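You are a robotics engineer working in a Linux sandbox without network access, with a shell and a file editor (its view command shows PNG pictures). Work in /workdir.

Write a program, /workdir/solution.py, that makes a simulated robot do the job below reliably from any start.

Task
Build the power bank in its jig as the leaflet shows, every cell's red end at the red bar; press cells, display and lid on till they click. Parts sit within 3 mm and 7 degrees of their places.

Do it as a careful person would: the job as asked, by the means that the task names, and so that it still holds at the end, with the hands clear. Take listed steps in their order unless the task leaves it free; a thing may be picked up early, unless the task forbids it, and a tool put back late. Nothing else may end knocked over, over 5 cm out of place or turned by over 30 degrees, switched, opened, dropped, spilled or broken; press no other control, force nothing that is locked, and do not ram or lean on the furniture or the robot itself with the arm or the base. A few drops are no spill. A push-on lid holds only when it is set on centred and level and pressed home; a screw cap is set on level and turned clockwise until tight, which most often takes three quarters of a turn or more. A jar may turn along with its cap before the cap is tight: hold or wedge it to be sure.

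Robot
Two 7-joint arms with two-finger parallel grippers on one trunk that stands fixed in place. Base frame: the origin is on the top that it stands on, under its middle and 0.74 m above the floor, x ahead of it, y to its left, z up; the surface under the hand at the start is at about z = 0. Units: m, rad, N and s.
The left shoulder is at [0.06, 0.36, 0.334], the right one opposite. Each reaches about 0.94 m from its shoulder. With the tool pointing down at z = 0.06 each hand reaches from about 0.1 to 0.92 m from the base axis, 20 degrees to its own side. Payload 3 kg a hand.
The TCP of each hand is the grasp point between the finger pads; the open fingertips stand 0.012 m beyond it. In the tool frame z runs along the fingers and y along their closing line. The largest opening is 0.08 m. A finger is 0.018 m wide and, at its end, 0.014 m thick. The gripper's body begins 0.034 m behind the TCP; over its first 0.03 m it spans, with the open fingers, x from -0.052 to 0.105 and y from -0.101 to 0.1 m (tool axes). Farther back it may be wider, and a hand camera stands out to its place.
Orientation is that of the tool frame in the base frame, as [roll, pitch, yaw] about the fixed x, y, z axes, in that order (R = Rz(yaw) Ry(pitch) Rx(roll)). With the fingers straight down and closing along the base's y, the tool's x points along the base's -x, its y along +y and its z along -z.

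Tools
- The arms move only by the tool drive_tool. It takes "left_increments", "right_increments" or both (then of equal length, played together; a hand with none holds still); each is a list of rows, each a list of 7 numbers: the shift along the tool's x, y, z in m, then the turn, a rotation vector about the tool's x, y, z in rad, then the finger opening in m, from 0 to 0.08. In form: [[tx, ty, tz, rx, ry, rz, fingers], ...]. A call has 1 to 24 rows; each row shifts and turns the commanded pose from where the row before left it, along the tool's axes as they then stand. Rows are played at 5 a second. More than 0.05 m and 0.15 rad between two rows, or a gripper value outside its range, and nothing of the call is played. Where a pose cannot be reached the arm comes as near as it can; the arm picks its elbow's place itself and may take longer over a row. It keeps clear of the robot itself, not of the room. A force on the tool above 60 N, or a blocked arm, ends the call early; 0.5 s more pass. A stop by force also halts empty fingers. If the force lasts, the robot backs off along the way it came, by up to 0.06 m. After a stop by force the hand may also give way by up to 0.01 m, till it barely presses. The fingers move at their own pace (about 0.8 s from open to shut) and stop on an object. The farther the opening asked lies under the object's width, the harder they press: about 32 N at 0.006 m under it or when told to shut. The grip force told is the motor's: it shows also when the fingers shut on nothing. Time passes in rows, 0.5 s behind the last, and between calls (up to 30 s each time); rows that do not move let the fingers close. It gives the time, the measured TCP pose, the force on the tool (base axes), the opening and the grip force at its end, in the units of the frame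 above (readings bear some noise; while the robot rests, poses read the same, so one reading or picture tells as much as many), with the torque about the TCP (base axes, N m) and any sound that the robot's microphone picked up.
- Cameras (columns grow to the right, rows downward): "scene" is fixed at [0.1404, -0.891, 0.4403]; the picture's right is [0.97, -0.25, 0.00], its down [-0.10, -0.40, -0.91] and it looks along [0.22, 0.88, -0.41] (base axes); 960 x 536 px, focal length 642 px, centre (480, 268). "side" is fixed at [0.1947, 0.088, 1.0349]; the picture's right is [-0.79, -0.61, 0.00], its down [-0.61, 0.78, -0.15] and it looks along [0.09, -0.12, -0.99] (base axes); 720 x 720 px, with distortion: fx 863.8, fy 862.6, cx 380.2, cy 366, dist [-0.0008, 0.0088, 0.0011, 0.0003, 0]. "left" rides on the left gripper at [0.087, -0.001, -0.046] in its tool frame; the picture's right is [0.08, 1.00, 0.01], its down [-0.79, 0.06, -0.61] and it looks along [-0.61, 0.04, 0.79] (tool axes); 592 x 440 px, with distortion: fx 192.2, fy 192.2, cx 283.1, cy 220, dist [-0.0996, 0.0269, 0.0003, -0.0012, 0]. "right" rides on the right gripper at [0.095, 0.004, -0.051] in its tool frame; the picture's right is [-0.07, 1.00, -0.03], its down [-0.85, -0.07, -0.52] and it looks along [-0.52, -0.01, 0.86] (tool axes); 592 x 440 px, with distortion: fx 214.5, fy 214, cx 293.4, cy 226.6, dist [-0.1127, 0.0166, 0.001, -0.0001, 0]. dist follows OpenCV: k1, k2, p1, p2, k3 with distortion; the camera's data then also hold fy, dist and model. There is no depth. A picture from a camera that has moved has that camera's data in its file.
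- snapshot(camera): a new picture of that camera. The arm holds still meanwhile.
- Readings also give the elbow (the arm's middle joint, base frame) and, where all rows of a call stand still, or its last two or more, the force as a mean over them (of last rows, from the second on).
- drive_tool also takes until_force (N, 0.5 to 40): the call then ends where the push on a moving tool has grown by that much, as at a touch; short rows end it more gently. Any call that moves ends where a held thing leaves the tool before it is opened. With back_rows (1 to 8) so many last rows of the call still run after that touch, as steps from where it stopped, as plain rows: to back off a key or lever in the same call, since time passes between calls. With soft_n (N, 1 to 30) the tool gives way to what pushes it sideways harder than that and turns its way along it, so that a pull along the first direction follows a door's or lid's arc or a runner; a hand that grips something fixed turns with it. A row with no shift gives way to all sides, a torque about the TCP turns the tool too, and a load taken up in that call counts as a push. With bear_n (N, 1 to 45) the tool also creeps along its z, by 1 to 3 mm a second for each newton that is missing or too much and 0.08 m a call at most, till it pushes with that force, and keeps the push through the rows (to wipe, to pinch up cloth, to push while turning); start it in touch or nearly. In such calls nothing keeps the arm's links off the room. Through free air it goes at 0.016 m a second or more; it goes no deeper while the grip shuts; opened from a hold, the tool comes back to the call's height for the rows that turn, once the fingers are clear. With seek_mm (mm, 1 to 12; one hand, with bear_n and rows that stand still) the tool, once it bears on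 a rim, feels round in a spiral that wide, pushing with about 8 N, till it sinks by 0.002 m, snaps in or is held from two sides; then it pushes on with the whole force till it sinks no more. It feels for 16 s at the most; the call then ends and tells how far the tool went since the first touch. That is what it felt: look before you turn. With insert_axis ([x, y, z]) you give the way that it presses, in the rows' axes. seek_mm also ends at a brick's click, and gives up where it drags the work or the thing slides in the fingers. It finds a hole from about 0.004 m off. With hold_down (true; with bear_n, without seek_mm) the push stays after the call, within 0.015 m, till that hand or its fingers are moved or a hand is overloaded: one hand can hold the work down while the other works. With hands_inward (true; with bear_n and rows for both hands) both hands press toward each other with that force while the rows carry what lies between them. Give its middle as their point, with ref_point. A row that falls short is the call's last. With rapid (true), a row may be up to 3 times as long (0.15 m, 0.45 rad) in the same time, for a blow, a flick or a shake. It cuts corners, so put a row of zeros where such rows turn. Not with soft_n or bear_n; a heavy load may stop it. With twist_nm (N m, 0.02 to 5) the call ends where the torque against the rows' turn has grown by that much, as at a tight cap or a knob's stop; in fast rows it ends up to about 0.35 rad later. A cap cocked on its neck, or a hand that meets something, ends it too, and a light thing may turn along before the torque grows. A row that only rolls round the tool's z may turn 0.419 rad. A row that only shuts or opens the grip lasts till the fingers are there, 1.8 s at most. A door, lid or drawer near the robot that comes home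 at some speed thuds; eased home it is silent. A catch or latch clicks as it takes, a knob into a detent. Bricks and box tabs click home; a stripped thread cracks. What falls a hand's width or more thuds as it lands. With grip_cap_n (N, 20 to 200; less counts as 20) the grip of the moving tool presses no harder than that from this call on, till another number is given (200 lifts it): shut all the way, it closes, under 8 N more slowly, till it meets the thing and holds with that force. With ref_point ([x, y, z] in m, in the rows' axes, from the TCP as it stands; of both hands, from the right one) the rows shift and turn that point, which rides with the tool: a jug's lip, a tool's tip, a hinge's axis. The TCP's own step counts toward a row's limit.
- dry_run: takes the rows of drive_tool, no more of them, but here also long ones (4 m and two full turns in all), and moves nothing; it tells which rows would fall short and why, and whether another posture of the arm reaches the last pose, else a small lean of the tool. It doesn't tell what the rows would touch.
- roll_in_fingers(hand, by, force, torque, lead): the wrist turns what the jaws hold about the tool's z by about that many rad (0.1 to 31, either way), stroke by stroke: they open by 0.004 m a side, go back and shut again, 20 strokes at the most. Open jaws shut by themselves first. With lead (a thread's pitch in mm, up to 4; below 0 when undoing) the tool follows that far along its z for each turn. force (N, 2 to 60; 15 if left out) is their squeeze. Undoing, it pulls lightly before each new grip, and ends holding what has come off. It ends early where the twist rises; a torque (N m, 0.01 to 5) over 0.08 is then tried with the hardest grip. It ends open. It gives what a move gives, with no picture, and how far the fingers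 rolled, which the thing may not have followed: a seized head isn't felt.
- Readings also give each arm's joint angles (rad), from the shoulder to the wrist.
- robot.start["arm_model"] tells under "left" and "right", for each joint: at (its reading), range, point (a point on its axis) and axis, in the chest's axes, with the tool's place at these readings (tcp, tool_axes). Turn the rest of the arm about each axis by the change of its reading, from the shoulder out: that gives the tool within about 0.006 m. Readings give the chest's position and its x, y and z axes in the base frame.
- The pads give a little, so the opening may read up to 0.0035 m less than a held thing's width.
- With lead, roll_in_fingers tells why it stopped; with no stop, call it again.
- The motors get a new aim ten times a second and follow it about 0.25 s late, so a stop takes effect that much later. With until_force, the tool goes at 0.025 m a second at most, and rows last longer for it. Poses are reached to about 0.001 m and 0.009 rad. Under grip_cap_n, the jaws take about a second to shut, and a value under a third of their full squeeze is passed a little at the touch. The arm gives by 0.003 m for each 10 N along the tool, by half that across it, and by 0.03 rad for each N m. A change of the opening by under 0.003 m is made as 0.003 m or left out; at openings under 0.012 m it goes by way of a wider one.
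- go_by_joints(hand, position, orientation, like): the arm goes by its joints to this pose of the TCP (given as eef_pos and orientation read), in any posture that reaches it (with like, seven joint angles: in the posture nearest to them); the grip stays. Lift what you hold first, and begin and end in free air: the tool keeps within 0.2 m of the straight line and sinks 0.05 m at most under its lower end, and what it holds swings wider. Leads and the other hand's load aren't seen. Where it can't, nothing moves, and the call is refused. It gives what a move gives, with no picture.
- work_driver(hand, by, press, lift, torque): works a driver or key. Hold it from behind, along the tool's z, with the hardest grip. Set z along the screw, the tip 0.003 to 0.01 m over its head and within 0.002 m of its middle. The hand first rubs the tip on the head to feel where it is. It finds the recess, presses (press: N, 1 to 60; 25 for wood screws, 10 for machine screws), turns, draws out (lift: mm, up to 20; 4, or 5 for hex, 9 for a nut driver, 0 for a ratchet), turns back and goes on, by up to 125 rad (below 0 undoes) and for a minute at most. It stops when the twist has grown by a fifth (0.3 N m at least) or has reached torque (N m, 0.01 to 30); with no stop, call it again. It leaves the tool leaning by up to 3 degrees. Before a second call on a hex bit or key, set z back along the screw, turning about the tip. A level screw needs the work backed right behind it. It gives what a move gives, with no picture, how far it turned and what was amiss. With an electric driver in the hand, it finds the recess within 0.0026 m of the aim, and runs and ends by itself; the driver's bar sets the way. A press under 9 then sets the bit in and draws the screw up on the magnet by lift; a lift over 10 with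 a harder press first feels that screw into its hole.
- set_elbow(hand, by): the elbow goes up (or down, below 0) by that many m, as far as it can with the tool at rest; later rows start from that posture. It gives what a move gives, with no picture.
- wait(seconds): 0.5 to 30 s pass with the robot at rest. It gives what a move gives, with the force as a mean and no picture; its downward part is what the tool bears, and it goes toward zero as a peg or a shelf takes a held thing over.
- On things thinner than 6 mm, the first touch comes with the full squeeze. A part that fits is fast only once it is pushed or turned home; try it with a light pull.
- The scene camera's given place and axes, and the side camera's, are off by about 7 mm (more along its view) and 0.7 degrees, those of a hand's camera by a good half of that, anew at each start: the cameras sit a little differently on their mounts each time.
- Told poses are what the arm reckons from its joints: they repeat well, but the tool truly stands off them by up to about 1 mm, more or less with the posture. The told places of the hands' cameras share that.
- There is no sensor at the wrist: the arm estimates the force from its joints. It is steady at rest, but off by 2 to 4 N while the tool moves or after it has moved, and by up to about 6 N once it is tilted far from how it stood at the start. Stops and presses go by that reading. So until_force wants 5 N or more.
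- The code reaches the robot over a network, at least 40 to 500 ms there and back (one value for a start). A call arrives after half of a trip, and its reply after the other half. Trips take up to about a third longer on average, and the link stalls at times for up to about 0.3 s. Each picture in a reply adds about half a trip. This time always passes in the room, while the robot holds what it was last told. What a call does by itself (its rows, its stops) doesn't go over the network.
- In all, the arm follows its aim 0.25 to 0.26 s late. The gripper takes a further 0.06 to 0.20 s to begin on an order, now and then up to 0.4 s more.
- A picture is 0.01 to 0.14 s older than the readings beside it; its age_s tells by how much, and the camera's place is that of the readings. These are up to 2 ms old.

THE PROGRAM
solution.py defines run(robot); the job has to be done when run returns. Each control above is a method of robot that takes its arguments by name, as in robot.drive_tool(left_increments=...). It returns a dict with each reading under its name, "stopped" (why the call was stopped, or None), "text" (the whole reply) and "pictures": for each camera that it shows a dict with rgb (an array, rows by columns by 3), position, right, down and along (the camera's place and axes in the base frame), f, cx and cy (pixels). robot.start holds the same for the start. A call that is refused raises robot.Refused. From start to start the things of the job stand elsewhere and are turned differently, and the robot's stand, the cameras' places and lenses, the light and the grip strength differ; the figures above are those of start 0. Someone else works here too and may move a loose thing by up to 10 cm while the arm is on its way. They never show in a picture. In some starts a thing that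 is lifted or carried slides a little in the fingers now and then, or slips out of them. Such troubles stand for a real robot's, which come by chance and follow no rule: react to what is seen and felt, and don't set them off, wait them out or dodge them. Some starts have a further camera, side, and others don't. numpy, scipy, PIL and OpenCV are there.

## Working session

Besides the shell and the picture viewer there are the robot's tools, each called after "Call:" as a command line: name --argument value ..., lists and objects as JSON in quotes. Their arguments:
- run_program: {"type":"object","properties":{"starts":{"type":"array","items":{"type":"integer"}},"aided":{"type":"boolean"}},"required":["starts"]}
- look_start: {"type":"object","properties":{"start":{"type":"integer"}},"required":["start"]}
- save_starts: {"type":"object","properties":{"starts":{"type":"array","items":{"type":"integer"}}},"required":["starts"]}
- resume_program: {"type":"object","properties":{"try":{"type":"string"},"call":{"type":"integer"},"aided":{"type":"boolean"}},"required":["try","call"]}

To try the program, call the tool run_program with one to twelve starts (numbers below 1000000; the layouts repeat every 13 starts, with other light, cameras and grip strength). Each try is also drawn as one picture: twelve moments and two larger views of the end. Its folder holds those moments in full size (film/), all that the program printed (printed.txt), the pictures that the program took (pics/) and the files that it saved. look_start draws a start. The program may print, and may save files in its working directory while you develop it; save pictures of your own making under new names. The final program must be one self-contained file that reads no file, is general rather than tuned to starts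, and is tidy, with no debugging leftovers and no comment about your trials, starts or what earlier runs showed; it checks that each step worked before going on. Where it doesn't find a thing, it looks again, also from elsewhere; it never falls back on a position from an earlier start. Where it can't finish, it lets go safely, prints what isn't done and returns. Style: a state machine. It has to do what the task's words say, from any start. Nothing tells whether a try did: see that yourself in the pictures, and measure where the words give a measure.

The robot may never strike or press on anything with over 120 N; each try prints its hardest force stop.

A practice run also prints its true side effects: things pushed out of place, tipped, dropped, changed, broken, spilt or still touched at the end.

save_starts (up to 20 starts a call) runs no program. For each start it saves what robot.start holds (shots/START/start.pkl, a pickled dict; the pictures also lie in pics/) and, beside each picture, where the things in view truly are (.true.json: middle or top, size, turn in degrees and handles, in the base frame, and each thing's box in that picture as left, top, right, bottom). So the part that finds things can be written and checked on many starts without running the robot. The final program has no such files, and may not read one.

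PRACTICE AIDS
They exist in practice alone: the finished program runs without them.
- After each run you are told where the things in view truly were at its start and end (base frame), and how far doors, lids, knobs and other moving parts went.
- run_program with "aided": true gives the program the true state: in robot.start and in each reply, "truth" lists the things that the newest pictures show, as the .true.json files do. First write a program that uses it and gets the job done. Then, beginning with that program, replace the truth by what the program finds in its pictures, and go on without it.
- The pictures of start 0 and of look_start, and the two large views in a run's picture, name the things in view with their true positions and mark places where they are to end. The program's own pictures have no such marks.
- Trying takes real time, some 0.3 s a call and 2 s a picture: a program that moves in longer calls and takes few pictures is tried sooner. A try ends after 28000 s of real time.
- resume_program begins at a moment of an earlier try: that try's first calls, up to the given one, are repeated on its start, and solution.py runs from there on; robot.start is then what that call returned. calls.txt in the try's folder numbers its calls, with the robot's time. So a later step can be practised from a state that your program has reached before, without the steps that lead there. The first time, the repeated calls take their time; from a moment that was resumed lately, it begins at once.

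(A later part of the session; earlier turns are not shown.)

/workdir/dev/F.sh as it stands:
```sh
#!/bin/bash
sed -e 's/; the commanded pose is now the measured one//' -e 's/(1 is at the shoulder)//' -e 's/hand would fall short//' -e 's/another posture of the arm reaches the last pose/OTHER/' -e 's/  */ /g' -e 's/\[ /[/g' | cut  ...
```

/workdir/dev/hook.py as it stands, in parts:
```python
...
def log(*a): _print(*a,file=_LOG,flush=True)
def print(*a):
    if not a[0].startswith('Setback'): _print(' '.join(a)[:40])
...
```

Call:
run_program --starts '[78,79,80,81,82,83,84,86,87,97]' --aided true

```text
start 78: the program ran to its end; ended at 1170 s after 999 calls; force stops 1, the hardest at 72 N; side effects: none; picture: runs/023_start78/film.png
truly, at the start (base frame, m): power bank shell middle [0.453, -0.061, 0.011], turned -91.0 degrees; red contact bar middle [0.451, 0.163, 0.012], turned -84.0 degrees; black contact bar middle [0.412, 0.158, 0.012], turned -84.0 degrees; power bank board middle [0.391, -0.222, 0.016], turned -84.0 degrees; port plate middle [0.264, -0.249, 0.014], turned 6.0 degrees; cell strap middle [0.325, -0.274, 0.012], turned -84.0 degrees; lamp reflector middle [0.248, -0.212, 0.009], turned 105.0 degrees; power button middle [0.35, -0.374, 0.007], turned 166.0 degrees; round cell middle [0.392, 0.309, 0.009], turned -90.0 degrees; round cell middle [0.343, 0.151, 0.013], turned -84.0 degrees; round cell middle [0.402, 0.039, 0.009], turned 116.0 degrees; round cell middle [0.232, 0.288, 0.009], turned 134.0 degrees; round cell middle [0.245, 0.14, 0.013], turned -84.0 degrees; round cell middle [0.209, 0.057, 0.013], turned 17.0 degrees; charge display middle [0.344, -0.456, 0.005], turned 12.0 degrees; power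 bank lid middle [0.282, -0.073, 0.022], turned -166.0 degrees
truly, at the end (base frame, m): power bank shell middle [0.299, -0.065, 0.019], turned -84.0 degrees; red contact bar middle [0.33, -0.039, 0.018], turned -84.0 degrees; black contact bar middle [0.263, -0.045, 0.018], turned -84.0 degrees; power bank board middle [0.307, -0.131, 0.022], turned -84.0 degrees; port plate middle [0.309, -0.154, 0.02], turned -84.0 degrees; cell strap middle [0.297, -0.041, 0.029], turned -83.0 degrees; lamp reflector middle [0.325, -0.139, 0.023], turned 168.0 degrees; power button middle [0.291, -0.122, 0.028], turned 110.0 degrees; round cell middle [0.293, -0.008, 0.019], turned -84.0 degrees; round cell middle [0.29, 0.013, 0.019], turned -84.0 degrees; round cell middle [0.3, -0.074, 0.019], turned -83.0 degrees; round cell middle [0.303, -0.096, 0.019], turned -84.0 degrees; round cell middle [0.298, -0.052, 0.019], turned -84.0 degrees; round cell middle [0.295, -0.03, 0.019], turned -84.0 degrees; charge display middle [0.314, -0.12, 0.023], turned 97.0 degrees; power bank lid middle [0.299, -0.065, 0.034], turned -84.0 degrees

start 79: the program ran to its end; ended at 3916 s after 2489 calls; force stops 0; side effects: none; picture: runs/023_start79/film.png
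truly, at the start (base frame, m): power bank shell middle [0.413, -0.166, 0.006], turned -88.0 degrees; red contact bar middle [0.466, 0.049, 0.007], turned -87.0 degrees; black contact bar middle [0.425, 0.046, 0.007], turned -86.0 degrees; power bank board middle [0.381, -0.331, 0.011], turned -86.0 degrees; port plate middle [0.248, -0.352, 0.009], turned 4.0 degrees; cell strap middle [0.31, -0.382, 0.007], turned -86.0 degrees; lamp reflector middle [0.078, -0.225, 0.0], turned 49.0 degrees; power button middle [0.229, -0.523, 0.002], turned -3.0 degrees; round cell middle [0.255, 0.192, 0.004], turned 142.0 degrees; round cell middle [0.352, 0.042, 0.008], turned -86.0 degrees; round cell middle [0.481, -0.023, 0.008], turned -13.0 degrees; round cell middle [0.144, -0.067, 0.004], turned 138.0 degrees; round cell middle [0.249, 0.036, 0.008], turned -86.0 degrees; round cell middle [0.236, -0.043, 0.008], turned 105.0 degrees; charge display middle [0.228, -0.224, 0.0], turned -178.0 degrees; power bank lid middle [0.491, -0.47, 0.015], turned -6.0 degrees
truly, at the end (base frame, m): power bank shell middle [0.297, -0.173, 0.015], turned -86.0 degrees; red contact bar middle [0.332, -0.147, 0.014], turned -86.0 degrees; black contact bar middle [0.261, -0.15, 0.014], turned -87.0 degrees; power bank board middle [0.302, -0.241, 0.017], turned -86.0 degrees; port plate middle [0.255, -0.337, 0.005], turned -9.0 degrees; cell strap middle [0.296, -0.147, 0.025], turned -86.0 degrees; lamp reflector middle [0.32, -0.251, 0.019], turned -39.0 degrees; power button middle [0.215, -0.526, 0.0], turned -96.0 degrees; round cell middle [0.296, -0.159, 0.014], turned -86.0 degrees; round cell middle [0.292, -0.09, 0.014], turned -87.0 degrees; round cell middle [0.295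, -0.136, 0.014], turned -87.0 degrees; round cell middle [0.299, -0.205, 0.014], turned -86.0 degrees; round cell middle [0.294, -0.113, 0.014], turned -86.0 degrees; round cell middle [0.298, -0.182, 0.014], turned -87.0 degrees; charge display middle [0.309, -0.229, 0.019], turned 94.0 degrees; power bank lid middle [0.297, -0.173, 0.032], turned -87.0 degrees
Not done: port plate, cell, cell, cell, 
Not done: button, lid

start 80: the program ran to its end; ended at 1726 s after 1116 calls; force stops 0; side effects: none; picture: runs/023_start80/film.png
truly, at the start (base frame, m): power bank shell middle [0.463, 0.022, 0.008], turned -101.0 degrees; red contact bar middle [0.515, 0.235, 0.009], turned -94.0 degrees; black contact bar middle [0.477, 0.238, 0.009], turned -94.0 degrees; power bank board middle [0.38, -0.129, 0.012], turned -100.0 degrees; port plate middle [0.256, -0.121, 0.011], turned -10.0 degrees; cell strap middle [0.306, -0.16, 0.009], turned -100.0 degrees; lamp reflector middle [0.408, -0.3, 0.002], turned 50.0 degrees; power button middle [0.124, -0.074, 0.003], turned 153.0 degrees; round cell middle [0.321, 0.386, 0.006], turned -108.0 degrees; round cell middle [0.41, 0.243, 0.01], turned -94.0 degrees; round cell middle [0.407, 0.193, 0.01], turned -94.0 degrees; round cell middle [0.159, 0.243, 0.006], turned 33.0 degrees; round cell middle [0.242, 0.22, 0.008], turned -75.0 degrees; round cell middle [0.214, 0.134, 0.006], turned -150.0 degrees; charge display middle [0.551, -0.24, 0.002], turned 17.0 degrees; power bank lid middle [0.317, -0.306, 0.013], turned 62.0 degrees
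truly, at the end (base frame, m): power bank shell middle [0.329, 0.037, 0.015], turned -94.0 degrees; red contact bar middle [0.483, 0.205, 0.006], turned -93.0 degrees; black contact bar middle [0.298, 0.062, 0.015], turned -94.0 degrees; power bank board middle [0.325, -0.026, 0.018], turned -94.0 degrees; port plate middle [0.324, -0.048, 0.016], turned -94.0 degrees; cell strap middle [0.33, 0.06, 0.025], turned -94.0 degrees; lamp reflector middle [0.34, -0.037, 0.019], turned -2.0 degrees; power button middle [0.311, -0.014, 0.024], turned 149.0 degrees; round cell middle [0.33, 0.05, 0.015], turned -94.0 degrees; round cell middle [0.333, 0.092, 0.015], turned -94.0 degrees; round cell middle [0.334, 0.113, 0.015], turned -94.0 degrees; round cell middle [0.327, 0.008, 0.015], turned -94.0 degrees; round cell middle [0.328, 0.029, 0.015], turned -94.0 degrees; round cell middle [0.331, 0.071, 0.015], turned -94.0 degrees; charge display middle [0.333, -0.016, 0.02], turned 87.0 degrees; power bank lid middle [0.329, 0.037, 0.03], turned -94.0 degrees
Not done: red bar, black bar, board, por

start 81: the program ran to its end; ended at 2517 s after 1573 calls; force stops 1, the hardest at 60 N; side effects: none; picture: runs/023_start81/film.png
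truly, at the start (base frame, m): power bank shell middle [0.495, -0.02, 0.005], turned -89.0 degrees; red contact bar middle [0.504, 0.192, 0.006], turned -88.0 degrees; black contact bar middle [0.465, 0.19, 0.006], turned -88.0 degrees; power bank board middle [0.416, -0.187, 0.009], turned -88.0 degrees; port plate middle [0.288, -0.205, 0.008], turned 2.0 degrees; cell strap middle [0.346, -0.235, 0.006], turned -88.0 degrees; lamp reflector middle [0.204, -0.22, -0.001], turned 176.0 degrees; power button middle [0.346, -0.39, 0.0], turned -94.0 degrees; round cell middle [0.393, 0.24, 0.007], turned -88.0 degrees; round cell middle [0.395, 0.188, 0.007], turned -88.0 degrees; round cell middle [0.529, 0.125, 0.006], turned 160.0 degrees; round cell middle [0.2, 0.267, 0.003], turned 152.0 degrees; round cell middle [0.134, 0.081, 0.003], turned 13.0 degrees; round cell middle [0.324, 0.11, 0.007], turned 90.0 degrees; charge display middle [0.411, -0.145, 0.0], turned -85.0 degrees; power bank lid middle [0.499, -0.229, 0.019], turned -88.0 degrees
truly, at the end (base frame, m): power bank shell middle [0.335, -0.025, 0.013], turned -88.0 degrees; red contact bar middle [0.368, -0.001, 0.012], turned -88.0 degrees; black contact bar middle [0.301, -0.002, 0.012], turned -88.0 degrees; power bank board middle [0.338, -0.091, 0.015], turned -88.0 degrees; port plate middle [0.339, -0.115, 0.014], turned -88.0 degrees; cell strap middle [0.335, -0.001, 0.023], turned -88.0 degrees; lamp reflector middle [0.355, -0.101, 0.017], turned -178.0 degrees; power button middle [0.322, -0.081, 0.022], turned -52.0 degrees; round cell middle [0.333, 0.032, 0.012], turned -88.0 degrees; round cell middle [0.332, 0.054, 0.012], turned -88.0 degrees; round cell middle [0.334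, 0.01, 0.012], turned -88.0 degrees; round cell middle [0.336, -0.034, 0.012], turned -88.0 degrees; round cell middle [0.336, -0.056, 0.012], turned 92.0 degrees; round cell middle [0.335, -0.012, 0.012], turned -88.0 degrees; charge display middle [0.346, -0.08, 0.017], turned -88.0 degrees; power bank lid middle [0.335, -0.025, 0.028], turned -88.0 degrees

start 82: the program ran to its end; ended at 1383 s after 1094 calls; force stops 0; side effects: none; picture: runs/023_start82/film.png
truly, at the start (base frame, m): power bank shell middle [0.461, -0.002, 0.002], turned -88.0 degrees; red contact bar middle [0.491, 0.217, 0.003], turned -91.0 degrees; black contact bar middle [0.449, 0.218, 0.003], turned -91.0 degrees; power bank board middle [0.375, -0.154, 0.007], turned -91.0 degrees; port plate middle [0.238, -0.165, 0.005], turned -1.0 degrees; cell strap middle [0.298, -0.2, 0.003], turned -91.0 degrees; lamp reflector middle [0.218, -0.211, 0.0], turned -79.0 degrees; power button middle [0.23, 0.073, -0.003], turned 102.0 degrees; round cell middle [0.427, 0.36, 0.0], turned -126.0 degrees; round cell middle [0.375, 0.22, 0.004], turned -91.0 degrees; round cell middle [0.374, 0.165, 0.004], turned -91.0 degrees; round cell middle [0.277, 0.347, -0.001], turned -131.0 degrees; round cell middle [0.27, 0.221, 0.004], turned -91.0 degrees; round cell middle [0.269, 0.167, 0.004], turned -91.0 degrees; charge display middle [0.144, -0.16, -0.005], turned 96.0 degrees; power bank lid middle [0.387, -0.334, 0.008], turned 14.0 degrees
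truly, at the end (base frame, m): power bank shell middle [0.303, 0.01, 0.011], turned -91.0 degrees; red contact bar middle [0.34, 0.034, 0.01], turned -91.0 degrees; black contact bar middle [0.267, 0.036, 0.009], turned -91.0 degrees; power bank board middle [0.301, -0.061, 0.013], turned -93.0 degrees; port plate middle [0.301, -0.086, 0.011], turned -91.0 degrees; cell strap middle [0.303, 0.036, 0.021], turned -91.0 degrees; lamp reflector middle [0.317, -0.072, 0.015], turned -81.0 degrees; power button middle [0.077, -0.011, -0.004], turned -72.0 degrees; round cell middle [0.304, 0.071, 0.01], turned -91.0 degrees; round cell middle [0.304, 0.047, 0.01], turned -91.0 degrees; round cell middle [0.305, 0.094, 0.01], turned -91.0 degrees; round cell middle [0.302, -0.023, 0.01], turned -92.0 degrees; round cell middle [0.303, 0.001, 0.01], turned -91.0 degrees; round cell middle [0.303, 0.024, 0.01], turned -91.0 degrees; charge display middle [0.31, -0.049, 0.015], turned -93.0 degrees; power bank lid middle [0.303, 0.01, 0.026], turned -91.0 degrees
Not done: button, lid

start 83: the program ran to its end; ended at 1926 s after 1206 calls; force stops 0; side effects: none; picture: runs/023_start83/film.png
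truly, at the start (base frame, m): power bank shell middle [0.447, 0.035, 0.003], turned -90.0 degrees; red contact bar middle [0.463, 0.232, 0.004], turned -89.0 degrees; black contact bar middle [0.425, 0.232, 0.004], turned -89.0 degrees; power bank board middle [0.369, -0.146, 0.008], turned -89.0 degrees; port plate middle [0.245, -0.16, 0.006], turned 1.0 degrees; cell strap middle [0.301, -0.19, 0.004], turned -89.0 degrees; lamp reflector middle [0.147, -0.118, -0.003], turned 91.0 degrees; power button middle [0.213, -0.077, -0.001], turned 84.0 degrees; round cell middle [0.318, 0.368, 0.001], turned 147.0 degrees; round cell middle [0.358, 0.231, 0.005], turned -89.0 degrees; round cell middle [0.338, 0.141, 0.003], turned -115.0 degrees; round cell middle [0.184, 0.271, 0.001], turned 60.0 degrees; round cell middle [0.066, 0.14, 0.001], turned -91.0 degrees; round cell middle [0.164, 0.041, 0.001], turned 68.0 degrees; charge display middle [0.368, -0.072, -0.003], turned -166.0 degrees; power bank lid middle [0.394, -0.323, 0.008], turned 145.0 degrees
truly, at the end (base frame, m): power bank shell middle [0.293, 0.02, 0.011], turned -89.0 degrees; red contact bar middle [0.325, 0.043, 0.01], turned -89.0 degrees; black contact bar middle [0.259, 0.042, 0.01], turned -89.0 degrees; power bank board middle [0.294, -0.044, 0.013], turned -90.0 degrees; port plate middle [0.265, -0.102, -0.007], turned -88.0 degrees; cell strap middle [0.292, 0.044, 0.02], turned -89.0 degrees; lamp reflector middle [0.31, -0.054, 0.015], turned -148.0 degrees; power button middle [0.245, -0.025, 0.005], turned 73.0 degrees; round cell middle [0.292, 0.033, 0.01], turned -89.0 degrees; round cell middle [0.292, 0.075, 0.011], turned -89.0 degrees; round cell middle [0.291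, 0.096, 0.011], turned -90.0 degrees; round cell middle [0.293, -0.01, 0.011], turned 92.0 degrees; round cell middle [0.293, 0.011, 0.011], turned -89.0 degrees; round cell middle [0.292, 0.054, 0.011], turned -89.0 degrees; charge display middle [0.302, -0.033, 0.015], turned -90.0 degrees; power bank lid middle [0.293, 0.02, 0.025], turned -89.0 degrees
Not done: port plate, cell, cell, cell, 
Not done: button, lid

start 84: the program ran to its end; ended at 1973 s after 1411 calls; force stops 0; side effects: none; picture: runs/023_start84/film.png
truly, at the start (base frame, m): power bank shell middle [0.446, -0.065, 0.002], turned -98.0 degrees; red contact bar middle [0.462, 0.195, 0.003], turned -102.0 degrees; black contact bar middle [0.421, 0.203, 0.003], turned -102.0 degrees; power bank board middle [0.354, -0.207, 0.007], turned -97.0 degrees; port plate middle [0.217, -0.204, 0.005], turned -7.0 degrees; cell strap middle [0.273, -0.245, 0.003], turned -97.0 degrees; lamp reflector middle [0.31, -0.155, 0.004], turned 81.0 degrees; power button middle [0.158, -0.399, -0.003], turned -121.0 degrees; round cell middle [0.313, 0.281, 0.004], turned 170.0 degrees; round cell middle [0.349, 0.219, 0.004], turned -102.0 degrees; round cell middle [0.393, 0.047, 0.0], turned -28.0 degrees; round cell middle [0.286, 0.324, 0.003], turned 20.0 degrees; round cell middle [0.172, 0.245, 0.002], turned 84.0 degrees; round cell middle [0.174, 0.146, 0.002], turned -51.0 degrees; charge display middle [0.13, -0.054, -0.005], turned 85.0 degrees; power bank lid middle [0.375, -0.397, 0.011], turned 71.0 degrees
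truly, at the end (base frame, m): power bank shell middle [0.299, -0.036, 0.011], turned -97.0 degrees; red contact bar middle [0.337, -0.016, 0.01], turned -97.0 degrees; black contact bar middle [0.229, 0.016, -0.009], turned -97.0 degrees; power bank board middle [0.29, -0.105, 0.013], turned -96.0 degrees; port plate middle [0.287, -0.13, 0.011], turned -97.0 degrees; cell strap middle [0.302, -0.01, 0.021], turned -96.0 degrees; lamp reflector middle [0.305, -0.117, 0.015], turned 90.0 degrees; power button middle [0.46, -0.162, -0.004], turned -138.0 degrees; round cell middle [0.303, 0.001, 0.01], turned -97.0 degrees; round cell middle [0.306, 0.024, 0.01], turned -97.0 degrees; round cell middle [0.309, 0.047, 0.01], turned -97.0 degrees; round cell middle [0.298, -0.045, 0.01], turned -97.0 degrees; round cell middle [0.295, -0.068, 0.01], turned -97.0 degrees; round cell middle [0.301, -0.022, 0.01], turned -96.0 degrees; charge display middle [0.299, -0.094, 0.015], turned 83.0 degrees; power bank lid middle [0.299, -0.036, 0.026], turned -97.0 degrees
Not done: black bar, board, port plate, 
Not done: button, lid

start 86: the program ran to its end; ended at 1493 s after 1127 calls; force stops 1, the hardest at 60 N; side effects: none; picture: runs/023_start86/film.png
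truly, at the start (base frame, m): power bank shell middle [0.457, -0.075, 0.008], turned -90.0 degrees; red contact bar middle [0.525, 0.123, 0.009], turned -95.0 degrees; black contact bar middle [0.483, 0.127, 0.009], turned -95.0 degrees; power bank board middle [0.383, -0.238, 0.013], turned -95.0 degrees; port plate middle [0.245, -0.24, 0.011], turned -5.0 degrees; cell strap middle [0.303, -0.279, 0.009], turned -95.0 degrees; lamp reflector middle [0.434, -0.415, 0.001], turned -93.0 degrees; power button middle [0.548, -0.295, 0.003], turned -126.0 degrees; round cell middle [0.455, 0.263, 0.005], turned -132.0 degrees; round cell middle [0.409, 0.134, 0.01], turned -95.0 degrees; round cell middle [0.404, 0.079, 0.01], turned -95.0 degrees; round cell middle [0.337, 0.289, 0.005], turned -75.0 degrees; round cell middle [0.123, 0.15, 0.005], turned 18.0 degrees; round cell middle [0.189, 0.076, 0.005], turned 18.0 degrees; power bank lid middle [0.26, -0.411, 0.014], turned -57.0 degrees; leaflet middle [0.643, 0.011, 0.129], turned -94.0 degrees
truly, at the end (base frame, m): power bank shell middle [0.323, -0.07, 0.016], turned -95.0 degrees; red contact bar middle [0.362, -0.048, 0.015], turned -95.0 degrees; black contact bar middle [0.289, -0.041, 0.015], turned -95.0 degrees; power bank board middle [0.317, -0.14, 0.019], turned -94.0 degrees; port plate middle [0.315, -0.165, 0.017], turned -95.0 degrees; cell strap middle [0.326, -0.044, 0.027], turned -95.0 degrees; lamp reflector middle [0.333, -0.153, 0.021], turned -10.0 degrees; power button middle [0.301, -0.128, 0.026], turned -171.0 degrees; round cell middle [0.326, -0.033, 0.016], turned 85.0 degrees; round cell middle [0.328, -0.009, 0.016], turned -95.0 degrees; round cell middle [0.33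, 0.014, 0.016], turned -95.0 degrees; round cell middle [0.324, -0.056, 0.016], turned -95.0 degrees; round cell middle [0.32, -0.103, 0.016], turned -95.0 degrees; round cell middle [0.322, -0.079, 0.016], turned -95.0 degrees; charge display middle [0.326, -0.129, 0.021], turned -95.0 degrees; power bank lid middle [0.323, -0.07, 0.033], turned -95.0 degrees

start 87: the program ran to its end; ended at 1158 s after 859 calls; force stops 0; side effects: none; picture: runs/023_start87/film.png
truly, at the start (base frame, m): power bank shell middle [0.156, 0.014, 0.008], turned 102.0 degrees; red contact bar middle [0.447, 0.232, 0.009], turned -86.0 degrees; black contact bar middle [0.408, 0.229, 0.009], turned -86.0 degrees; power bank board middle [0.374, -0.151, 0.013], turned -86.0 degrees; port plate middle [0.249, -0.173, 0.011], turned 4.0 degrees; cell strap middle [0.308, -0.2, 0.009], turned -86.0 degrees; lamp reflector middle [0.4, -0.338, 0.002], turned -112.0 degrees; power button middle [0.392, 0.076, 0.004], turned 106.0 degrees; round cell middle [0.389, 0.372, 0.006], turned -42.0 degrees; round cell middle [0.34, 0.224, 0.01], turned -86.0 degrees; round cell middle [0.333, 0.152, 0.01], turned 96.0 degrees; round cell middle [0.278, 0.373, 0.006], turned -43.0 degrees; round cell middle [0.143, 0.2, 0.006], turned -167.0 degrees; round cell middle [0.247, 0.166, 0.01], turned -86.0 degrees; charge display middle [0.181, -0.285, 0.002], turned 130.0 degrees; power bank lid middle [0.46, -0.284, 0.017], turned 10.0 degrees
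truly, at the end (base frame, m): power bank shell middle [0.288, 0.009, 0.016], turned -86.0 degrees; red contact bar middle [0.319, 0.034, 0.015], turned -86.0 degrees; black contact bar middle [0.253, 0.029, 0.015], turned -86.0 degrees; power bank board middle [0.293, -0.056, 0.019], turned -86.0 degrees; port plate middle [0.295, -0.079, 0.017], turned -86.0 degrees; cell strap middle [0.286, 0.033, 0.026], turned -86.0 degrees; lamp reflector middle [0.31, -0.065, 0.02], turned -73.0 degrees; power button middle [0.277, -0.046, 0.025], turned 143.0 degrees; round cell middle [0.282, 0.086, 0.016], turned -86.0 degrees; round cell middle [0.284, 0.065, 0.016], turned -86.0 degrees; round cell middle [0.288, 0.0, 0.016], turned -86.0 degrees; round cell middle [0.287, 0.022, 0.016], turned -86.0 degrees; round cell middle [0.29, -0.021, 0.016], turned -85.0 degrees; round cell middle [0.285, 0.043, 0.016], turned -86.0 degrees; charge display middle [0.3, -0.045, 0.02], turned -85.0 degrees; power bank lid middle [0.288, 0.009, 0.031], turned -86.0 degrees

start 97: the program ran to its end; ended at 1584 s after 1305 calls; force stops 0; side effects: none; picture: runs/023_start97/film.png
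truly, at the start (base frame, m): power bank shell middle [0.446, -0.065, 0.002], turned -98.0 degrees; red contact bar middle [0.462, 0.195, 0.003], turned -102.0 degrees; black contact bar middle [0.421, 0.203, 0.003], turned -102.0 degrees; power bank board middle [0.354, -0.207, 0.007], turned -97.0 degrees; port plate middle [0.217, -0.204, 0.005], turned -7.0 degrees; cell strap middle [0.273, -0.245, 0.003], turned -97.0 degrees; lamp reflector middle [0.31, -0.155, 0.004], turned 81.0 degrees; power button middle [0.158, -0.399, -0.003], turned -121.0 degrees; round cell middle [0.312, 0.281, 0.004], turned 170.0 degrees; round cell middle [0.349, 0.219, 0.004], turned -102.0 degrees; round cell middle [0.394, 0.048, 0.0], turned -28.0 degrees; round cell middle [0.286, 0.324, 0.003], turned 20.0 degrees; round cell middle [0.172, 0.245, 0.002], turned 84.0 degrees; round cell middle [0.174, 0.146, 0.002], turned -51.0 degrees; charge display middle [0.13, -0.054, -0.005], turned 85.0 degrees; power bank lid middle [0.374, -0.397, 0.011], turned 71.0 degrees
truly, at the end (base frame, m): power bank shell middle [0.299, -0.036, 0.011], turned -97.0 degrees; red contact bar middle [0.337, -0.015, 0.01], turned -97.0 degrees; black contact bar middle [0.266, -0.007, 0.01], turned -97.0 degrees; power bank board middle [0.291, -0.105, 0.013], turned -97.0 degrees; port plate middle [0.287, -0.129, 0.011], turned -97.0 degrees; cell strap middle [0.302, -0.01, 0.021], turned -97.0 degrees; lamp reflector middle [0.306, -0.119, 0.015], turned 92.0 degrees; round cell middle [0.303, 0.001, 0.01], turned 83.0 degrees; round cell middle [0.306, 0.025, 0.01], turned -97.0 degrees; round cell middle [0.309, 0.048, 0.01], turned -97.0 degrees; round cell middle [0.298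, -0.045, 0.01], turned -97.0 degrees; round cell middle [0.295, -0.068, 0.01], turned -97.0 degrees; round cell middle [0.3, -0.022, 0.01], turned -97.0 degrees; charge display middle [0.3, -0.095, 0.015], turned 83.0 degrees; power bank lid middle [0.299, -0.036, 0.026], turned -97.0 degrees; shield can middle [0.34, 0.462, 0.003], turned -100.0 degrees
```

```bash
cd /workdir; cat > dev/drops.py <<'E'
import sys,glob,re,collections
for f in sorted(glob.glob(f'/workdir/runs/{sys.argv[1]}*/log.txt')):
    steps=collections.OrderedDict(); cur=None
    for l in open(f):
        m=re.match(r'== step (\d+) (.*?) call (\d+)',l)
        if m: cur=steps.setdefault((m[1],m[2]),[m[3]])
        elif cur is not None:
            if 'sabotage' in l: cur.append('DROP')
            elif l.startswith('  !!') and 'SABOTAGE' not in l:
                s=re.sub(r'\[\d+\] ','',l[5:].strip()); s=re.sub(r'the (right |left |other )?(hand|arm|red bar|black bar|port plate|button|display|reflector|cell|strap|lid|board|shell)','',s); cur.append(re.sub(' +',' ',s)[:34])
            elif 'taken' in l: cur.append('TAKEN')
            elif 'SKIP' in l: cur.append('SKIP')
            elif 'lay_aside' in l: cur.append('aside')
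    for k,v in steps.items():
        if len(v)>1:
            c=collections.Counter(v[1:]); print(f.split('/')[-2][9:],k[0],k[1],f'@{v[0]}:','; '.join(f'{a}'+(f' x{n}' if n>1 else '') for a,n in c.items()))
E
python dev/drops.py 023
```

```text
78 0 shell @127: aside
78 5 cell @332: DROP
78 10 cell @610: bring it found no way there; nothi; recover it found no way there; not x6; aside
78 13 reflector @821: DROP
78 14 button @910: DROP
79 2 black bar @211: DROP; grasp the fingers didn't close on 
79 4 port plate @379: DROP; grasp has something beside it that x3; aside; make_room lies where no hand gets ; SKIP
79 7 cell @822: approach isn't where it was
79 10 cell @1046: approach is cramped x2
79 11 strap @1157: DROP; recover it found no way there; not x9
79 13 reflector @1342: aside; DROP
79 14 button @1891: DROP; make_room lies where no hand gets  x5; SKIP
80 1 red bar @150: DROP; make_room lies where no hand gets  x5; SKIP
80 2 black bar @310: DROP; check isn't where it was; TAKEN
80 4 port plate @441: DROP
80 8 cell @660: approach was stopped: out of reach; recover it found no way there; not x2; approach was stopped: stopped in r
80 10 cell @784: aside
80 11 strap @867: DROP
80 13 reflector @979: DROP
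80 15 lid @1035: aside
81 2 black bar @194: DROP; grasp the fingers didn't close on  x4; TAKEN
81 4 port plate @510: DROP
81 5 cell @602: DROP; check sits askew
81 7 cell @752: approach isn't where it was
81 9 cell @887: approach was stopped: out of reach x2
81 10 cell @993: bring was stopped: stopped in row ; make_room lies where no hand gets ; aside
81 12 display @1232: DROP
81 13 reflector @1275: DROP
81 14 button @1472: DROP
82 2 black bar @180: DROP
82 12 display @611: DROP; check sits askew; TAKEN
82 13 reflector @744: DROP; check sits askew
82 14 button @838: DROP; make_room lies where no hand gets  x5; SKIP
82 15 lid @1006: bring was stopped: stopped in row 
83 4 port plate @271: DROP; grasp has something beside it that x3; aside x2; make_room lies where no hand gets ; SKIP
83 9 cell @722: bring is cramped
83 14 button @992: DROP; check isn't where it was; make_room lies where no hand gets  x4; SKIP
84 1 red bar @171: DROP; TAKEN
84 2 black bar @300: DROP; check sits askew; make_room lies where no hand gets  x4; SKIP
84 12 display @870: DROP; aside
84 14 button @1029: make_room lies where no hand gets  x4; search no place to look from; aside; DROP; SKIP
86 2 black bar @215: DROP; TAKEN
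86 12 display @732: aside; search it found no way there; noth
86 14 button @930: DROP; approach 's socket is at its other; TAKEN
87 5 cell @319: DROP
87 12 display @668: aside
87 13 reflector @727: aside
87 14 button @783: DROP
97 2 black bar @202: DROP; check sits askew; TAKEN
97 5 cell @397: DROP; check isn't where it was
97 12 display @765: aside
97 14 button @862: make_room lies where no hand gets ; search no place to look from; aside
```

```bash
cd /workdir && for a in "78 == step 10 " "79 == step 10 " "80 == step 8 " "83 == step 9 "; do s=${a%% *}; echo "## $s"; sed -n "/${a#* }/,\$p" runs/023_start$s/log.txt | grep -v "sight\|home" | dev/F.sh 175 | head -19; done
```

```text
## 78
== step 10 cell call 610 t 899 cpu 103 mb 287
 [611] dry left : row 2, 4, 5, 6 (row 2: joint 4 at its end ; short by 0.007 m and 0.017 rad; OTHER)
 [612] dry left : row 2, 5, 6, 7, 8 (row 2: joint 4 at its end ; short by 0.007 m and 0.017 rad; OTHER)
 [613] dry left : row 2, 5, 6, 7, 8 (row 2: joint 4 at its end ; short by 0.007 m and 0.017 rad; OTHER)
 [614] dry left : row 6, 7, 8 (row 6: joint 4 at its end ; short by 0.005 m and 0.0 rad; OTHER)
 make_room -> approach
 approach left grip 65 at 0 cost 2.9 drop 6.0 [235. 285. 22.] [0.22 0.21 -0.81] [0. -0. -1.53]
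 [626] feel [0.65 -0.05 0.06] z 21.62 F [-1.7 1.3 2.5] gap 72.80
 grasp gap-width -0.67 hold [-0.36 -0. -13.42 0. 0. -180. ]
 [630] dry left : row 2, 3 (row 2: the arm would meet the robot's body; short by 0.082 m and 0.489 rad; OTHER)
 [631] dry left : row 2, 3, 4, 5 (row 2: the arm would meet the robot's body; short by 0.137 m and 0.0 rad; OTHER)
 [632] dry left : row 2, 3, 4, 5 (row 2: the arm would meet the robot's body; short by 0.063 m and 0.0 rad; OTHER)
 [633] feel [0.8 0.7 0.48] z 61.97 F [-1.5 1.9 -0.3] gap 63.90
 [634] feel [0.65 0.03 0.34] z 85.71 F [-1.6 -0.9 2.6] gap 63.90
 [635] feel [0.8 0.57 0.59] z 109.85 F [-1.2 -1.2 -0.9] gap 63.90
 [636] feel [0.84 0.51 1.04] z 134.18 F [-2. 1.3 -1.1] gap 63.90
 [637] feel [0.97 0.55 0.78] z 157.81 F [-1.8 0.9 -0.9] gap 63.90
 [638] feel [1.32 0.89 0.93] z 181.84 F [-0.5 -0.5 1.4] gap 63.90
 [639] feel [0.86 0.74 0.47] z 205.26 F [-2. -0.9 0.7] gap 63.90
## 79
== step 10 cell call 1046 t 2315 cpu 466 mb 275
 [1055] dry left : row 2, 3, 4, 5 (row 2: the arm would meet the other arm; short by 0.172 m and 0.0 rad; OTHER)
 [1056] dry left : row 2, 3, 4, 5 (row 2: the arm would meet the other arm; short by 0.224 m and 0.0 rad; OTHER)
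 [1057] feel [0.18 -0.22 -0.23] z 76.15 F [-0.5 -0.8 -0.8] gap 22.50
 [1058] feel [0.15 -0.07 -0.08] z 93.43 F [-0.6 -0.6 0.6] gap 22.50
 [1059] feel [0.31 0.18 -0.44] z 110.22 F [-0.2 0.5 -0.4] gap 22.50
 [1060] feel [-0.23 0.44 -0.69] z 127.11 F [-0.1 -1.1 -0.5] gap 22.50
 [1061] feel [0.33 -0.11 -1.03] z 143.90 F [-1.6 0.4 -1.3] gap 22.50
 [1062] feel [-0.21 0.44 -0.58] z 161.49 F [-1.4 0.5 -0.8] gap 22.50
 [1063] feel [-0.37 -0.13 -0.43] z 178.69 F [0.2 1.1 -0.6] gap 22.50
 [1064] feel [0.08 0.41 -0.58] z 195.68 F [-0.8 0.3 0.3] gap 22.50
 [1065] feel [0.62 0.14 -0.93] z 212.38 F [0.1 1.3 -0.8] gap 22.50
 [1066] feel [-0.05 0.26 -0.39] z 229.97 F [-1.5 -0.7 -0.7] gap 22.50
 !! approach [1066] the left arm is cramped
 recover -> next_step
== step 10 cell call 1068 t 2338 cpu 467 mb 275
 [1074] dry left : row 5, 6, 7 (row 5: the arm would meet the robot's body; short by 0.091 m and 1.065 rad; OTHER)
 [1075] dry left : row 5, 6, 7 (row 5: the arm would meet the other arm; short by 0.04 m and 0.506 rad; OTHER)
 [1076] dry left : row 5, 6, 7 (row 5: the arm would meet the other arm; short by 0.062 m and 0.733 rad; OTHER)
## 80
== step 8 cell call 660 t 1873 cpu 527 mb 256
 [670] dry left : row 2, 3 (row 2: the arm would meet the robot's body; short by 0.058 m and 0.646 rad; OTHER)
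 [672] left hand out of reach, approached as far as the arm can: row 16 (row 16: the arm would meet the robot's body; short by 0.029 m and 0.0 rad)
 !! approach [672] the left arm was stopped: out of reach
 [675] unwind from [-2.01 0.13 1.73 2.99 -0.71 0.32 -1.35]
 !! recover [676] it found no way there; nothing moved
 [679] unwind from [-2.05 0.23 1.77 2.96 -0.81 0.54 -1.16]
 !! recover [680] it found no way there; nothing moved
 [683] unwind from [-2.04 0.3 1.78 2.94 -0.81 0.72 -1.05]
 recover -> next_step
== step 8 cell call 696 t 1893 cpu 528 mb 256
 [705] stopped in row 10 (left hand): the arm was blocked (arm near the robot's body)
 !! approach [705] the left arm was stopped: stopped in row 10 (left hand): the arm was blocked (arm near the robot's body)
 [706] left hand out of reach, approached as far as the arm can: row 2 (row 2: the arm would meet the robot's body; short by 0.004 m and 0.0 rad)
 [707] dry left : row 1 (row 1: the arm would meet the robot's body; short by 0.291 m and 1.501 rad; OTHER)
 recover -> next_step
== step 8 cell call 708 t 1902 cpu 530 mb 256
 [710] dry left : row 1, 2 (row 1: the arm would meet the robot's body; short by 0.06 m and 0.698 rad; OTHER)
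 approach left grip 65 at 0 cost 3.0 drop 6.5 [319. 378. 17.] [0.57 -0.18 -1.88] [-0. -0. -1.64]
## 83
== step 9 cell call 722 t 1501 cpu 274 mb 288
 [725] unwind from [0.74 -1.11 -0.68 2.58 -0.61 1.55 -1. ]
 [734] dry left : row 2, 3, 4, 5 (row 2: joint 2, 4 at its end ; short by 0.126 m and 0.0 rad; OTHER)
 [735] dry left : row 2, 3, 4, 5, 6, 7, 8 (row 2: joint 2, 4 at its end ; short by 0.126 m and 0.0 rad; OTHER)
 [736] dry left : row 2, 3, 4, 5, 6 (row 2: joint 2, 4 at its end ; short by 0.126 m and 0.0 rad; OTHER)
 [737] dry left : row 5, 6, 7 (row 5: joint 4 at its end ; short by 0.004 m and 0.0 rad; OTHER)
 [745] dry left : row 5, 6 (row 5: joint 2, 4 at its end ; short by 0.12 m and 0.0 rad; OTHER)
 [746] dry left : row 5 (row 5: joint 1, 4 at its end ; short by 0.107 m and 0.0 rad; OTHER)
 [747] dry left : row 5, 6 (row 5: joint 2, 4 at its end ; short by 0.091 m and 0.0 rad; OTHER)
 [748] unwind from [0.56 -0.08 0.52 2.91 0.76 0.57 0.31]
 [754] dry left : row 1, 2 (row 1: joint 2, 4 at its end ; short by 0.225 m and 0.663 rad; OTHER)
 approach left grip 65 at 0 cost 3.4 drop 7.7 [66. 136. 14.] [0.1 -0. -1.58] [0.1 0. -1.56]
 [760] feel [-0.43 0.37 -0.09] z 13.58 F [-1.9 1.4 -0.8] gap 69.90
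 grasp gap-width -1.12 hold [-1.25 0. -12.98 -0. 11.46 -0. ]
 [764] dry left : row 1, 2, 3 (row 1: joint 4 at its end ; short by 0.003 m and 0.0 rad; OTHER)
 [765] dry left : row 3 (row 3: the arm would meet the robot's body; short by 0.197 m and 0.017 rad; OTHER)
 [766] dry left : row 3 (row 3: the arm would meet the robot's body; short by 0.128 m and 0.017 rad; OTHER)
 [767] feel [-0.59 0.06 -0.75] z 49.92 F [-3.2 0. -2.7] gap 61.20
 [768] left hand out of reach, approached as far as the arm can: row 1 (row 1: joint 4 at its end ; short by 0.02 m and 0.0 rad)
```

```bash
cd /workdir/dev && cat t50.py; python t50.py 023_start78 600 720; echo; python t50.py 023_start79 1030 1100; echo; python t50.py 023_start80 650 725; echo;  python t50.py 023_start81 880 1040
```

```text
import pickle,sys,numpy as np
np.set_printoptions(precision=2,suppress=True,linewidth=200)
def raw(run):
    f=open(f'/workdir/runs/{run}/views.pkl','rb')
    while True:
        try: yield pickle.load(f)
        except Exception: return
for d in raw(sys.argv[1]):
    if int(sys.argv[2])<=d['n']<=int(sys.argv[3]): print(d['n'],d['hand'],d['state'],d['kind'],d['q'],np.round(1000*np.array(d['pic']['position'])))
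print(pickle.load(open(f'/workdir/runs/{sys.argv[1]}/rigs.pkl','rb'))['left'][0]['range'])
607 left check cell [ 0.79  0.68  0.27  1.78 -0.37  1.1  -0.19] [369. -62. 145.]
610 left check cell [ 0.9   0.59  0.36  1.96 -0.32  1.04  0.01] [230. -78. 145.]
618 left approach cell [ 0.53 -0.03  0.27  2.97 -0.    0.6  -0.03] [181. 241. 145.]
621 left approach cell [ 0.28  0.05  0.03  2.86 -0.34  0.61 -0.21] [284. 336. 145.]
624 left approach cell [ 2.54  1.29 -1.2   2.99  1.6   1.34 -1.19] [191. 331. 106.]
628 left grasp cell [ 2.53  1.32 -1.13  2.98  1.68  1.35 -1.19] [187. 333.  93.]
676 left bring cell [ 0.42  0.18 -0.04  2.94  0.35  0.03 -1.51] [357. 361.  90.]
684 left approach cell [ 0.72  0.3  -0.34  2.46  0.36  0.81  0.1 ] [364. 205. 145.]
687 left approach cell [ 0.73  0.21 -0.48  2.65 -0.16  0.67 -0.38] [358. 346. 145.]
690 left approach cell [ 0.51  0.2  -0.01  2.93  0.77  0.01 -0.25] [261. 272.  86.]
694 left grasp cell [ 0.34  0.3   0.17  2.89  0.86 -0.06 -0.33] [261. 271.  67.]
699 left bring cell [ 0.98  0.52  0.1   2.08 -0.22  0.84 -1.78] [ 404. -101.  106.]
713 left check cell [ 1.2   0.69 -0.18  1.74 -0.05  1.08 -0.39] [371. -73. 145.]
716 left check cell [ 1.36  0.58 -0.11  1.93 -0.02  1.02 -0.19] [230. -89. 145.]
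[[-2.86234, 2.86234], [-1.72788, 1.72788], [-2.86234, 2.86234], [0.10472, 3.03687], [-2.86234, 2.86234], [-0.57596, 3.12414], [-3.64774, 2.07694]]

1043 left check cell [ 1.29  0.99 -0.24  1.24  0.06  1.3  -0.41] [ 368. -172.  139.]
1046 left check cell [ 1.37  0.82 -0.25  1.54  0.39  1.19  0.24] [ 228. -181.  139.]
1050 left approach cell [ 1.38  0.25 -0.28  2.62  1.22  0.49  0.66] [185. -36. 138.]
1054 left approach cell [ 1.35  0.48  0.26  2.18 -0.54  0.87 -0.37] [128. -89. 139.]
1073 left approach cell [0.47 0.28 0.6  2.66 0.93 0.3  0.84] [182. -37. 139.]
1080 left approach cell [ 0.93  0.6   0.69  2.15 -0.8   1.   -0.2 ] [125. -90. 140.]
1099 left approach cell [0.29 0.32 0.75 2.67 0.79 0.26 0.92] [188. -36. 138.]
[[-2.86234, 2.86234], [-1.72788, 1.72788], [-2.86234, 2.86234], [0.10472, 3.03687], [-2.86234, 2.86234], [-0.57596, 3.12414], [-3.64774, 2.07694]]

657 right check cell [ 0.61  0.67  0.62  1.97 -0.56  1.09  0.08] [261.  58. 142.]
660 right check cell [ 0.54  0.77  0.52  1.74 -0.6   1.17 -0.14] [401.  50. 142.]
666 left approach cell [-0.02  0.1   0.21  2.84 -1.24  0.44 -0.49] [388. 363. 142.]
669 left approach cell [ 0.02 -0.01  0.26  3.   -0.59  0.52 -0.24] [259. 366. 141.]
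700 left approach cell [ 0.17  0.1   0.02  2.84 -1.22  0.42 -0.51] [389. 364. 141.]
703 left approach cell [ 0.2  -0.02  0.07  3.   -0.6   0.52 -0.23] [259. 366. 142.]
713 left approach cell [ 0.58 -0.02 -0.32  3.   -0.61  0.52 -0.23] [259. 367. 142.]
716 left approach cell [ 0.53  0.1  -0.34  2.85 -1.17  0.39 -0.55] [389. 364. 142.]
719 left approach cell [ 0.5   0.2  -0.36  2.91 -1.67  0.52 -0.07] [330. 413. 120.]
723 left grasp cell [ 0.54  0.28 -0.41  2.88 -1.76  0.49  0.02] [332. 420. 108.]
[[-2.86234, 2.86234], [-1.72788, 1.72788], [-2.86234, 2.86234], [0.10472, 3.03687], [-2.86234, 2.86234], [-0.57596, 3.12414], [-3.64774, 2.07694]]

884 left check cell [ 0.58  0.61  0.6   2.09 -0.57  1.02  0.05] [264. -21. 138.]
887 left check cell [ 0.5   0.72  0.5   1.84 -0.61  1.1  -0.17] [405. -15. 139.]
895 left approach cell [ 0.71 -0.53  0.73  2.93  0.1   0.93 -0.81] [187. 172. 259.]
898 left approach cell [ 0.11  0.15  0.84  2.85 -0.92  0.6  -0.22] [261. 191. 139.]
927 left approach cell [ 0.56  0.11  0.41  2.86 -0.84  0.54 -0.27] [262. 192. 138.]
930 left approach cell [ 0.8  -0.33  0.53  2.82 -0.14  0.91 -0.66] [210. 139. 258.]
957 right approach cell [0.96 0.55 0.26 2.14 0.56 0.52 1.16] [164. 204. 139.]
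960 right approach cell [0.99 0.78 0.18 1.7  0.42 0.72 1.25] [235. 290. 138.]
964 right approach cell [0.94 0.84 0.31 1.74 0.56 0.77 1.17] [174. 283. 118.]
968 right grasp cell [0.95 0.85 0.31 1.74 0.56 0.74 1.17] [167. 285. 108.]
972 right bring cell [ 0.56  0.27  0.25  2.61 -0.28  0.27 -0.53] [ 345. -122.  112.]
990 right check cell [ 0.86  0.4   0.28  2.33 -0.39  0.83 -0.15] [266. -33. 138.]
993 right check cell [ 0.74  0.54  0.19  2.06 -0.44  0.92 -0.35] [406. -27. 139.]
1011 right approach cell [0.67 0.36 0.43 2.44 0.18 0.68 0.57] [154.   3. 139.]
1017 right approach cell [0.88 0.54 0.49 2.19 0.12 0.7  0.86] [ 58. 116. 140.]
1020 right approach cell [0.72 0.72 0.57 2.18 0.38 0.99 0.58] [ 55.  63. 128.]
1024 right grasp cell [0.73 0.73 0.57 2.2  0.38 0.96 0.58] [ 45.  60. 120.]
1036 left search cell [ 0.82  0.17  0.39  2.5  -0.17  0.89 -0.03] [189.  68. 191.]
1039 left search cell [ 0.75 -0.11  0.35  2.87  0.33  0.76  0.23] [114. 143. 191.]
[[-2.86234, 2.86234], [-1.72788, 1.72788], [-2.86234, 2.86234], [0.10472, 3.03687], [-2.86234, 2.86234], [-0.57596, 3.12414], [-3.64774, 2.07694]]
```

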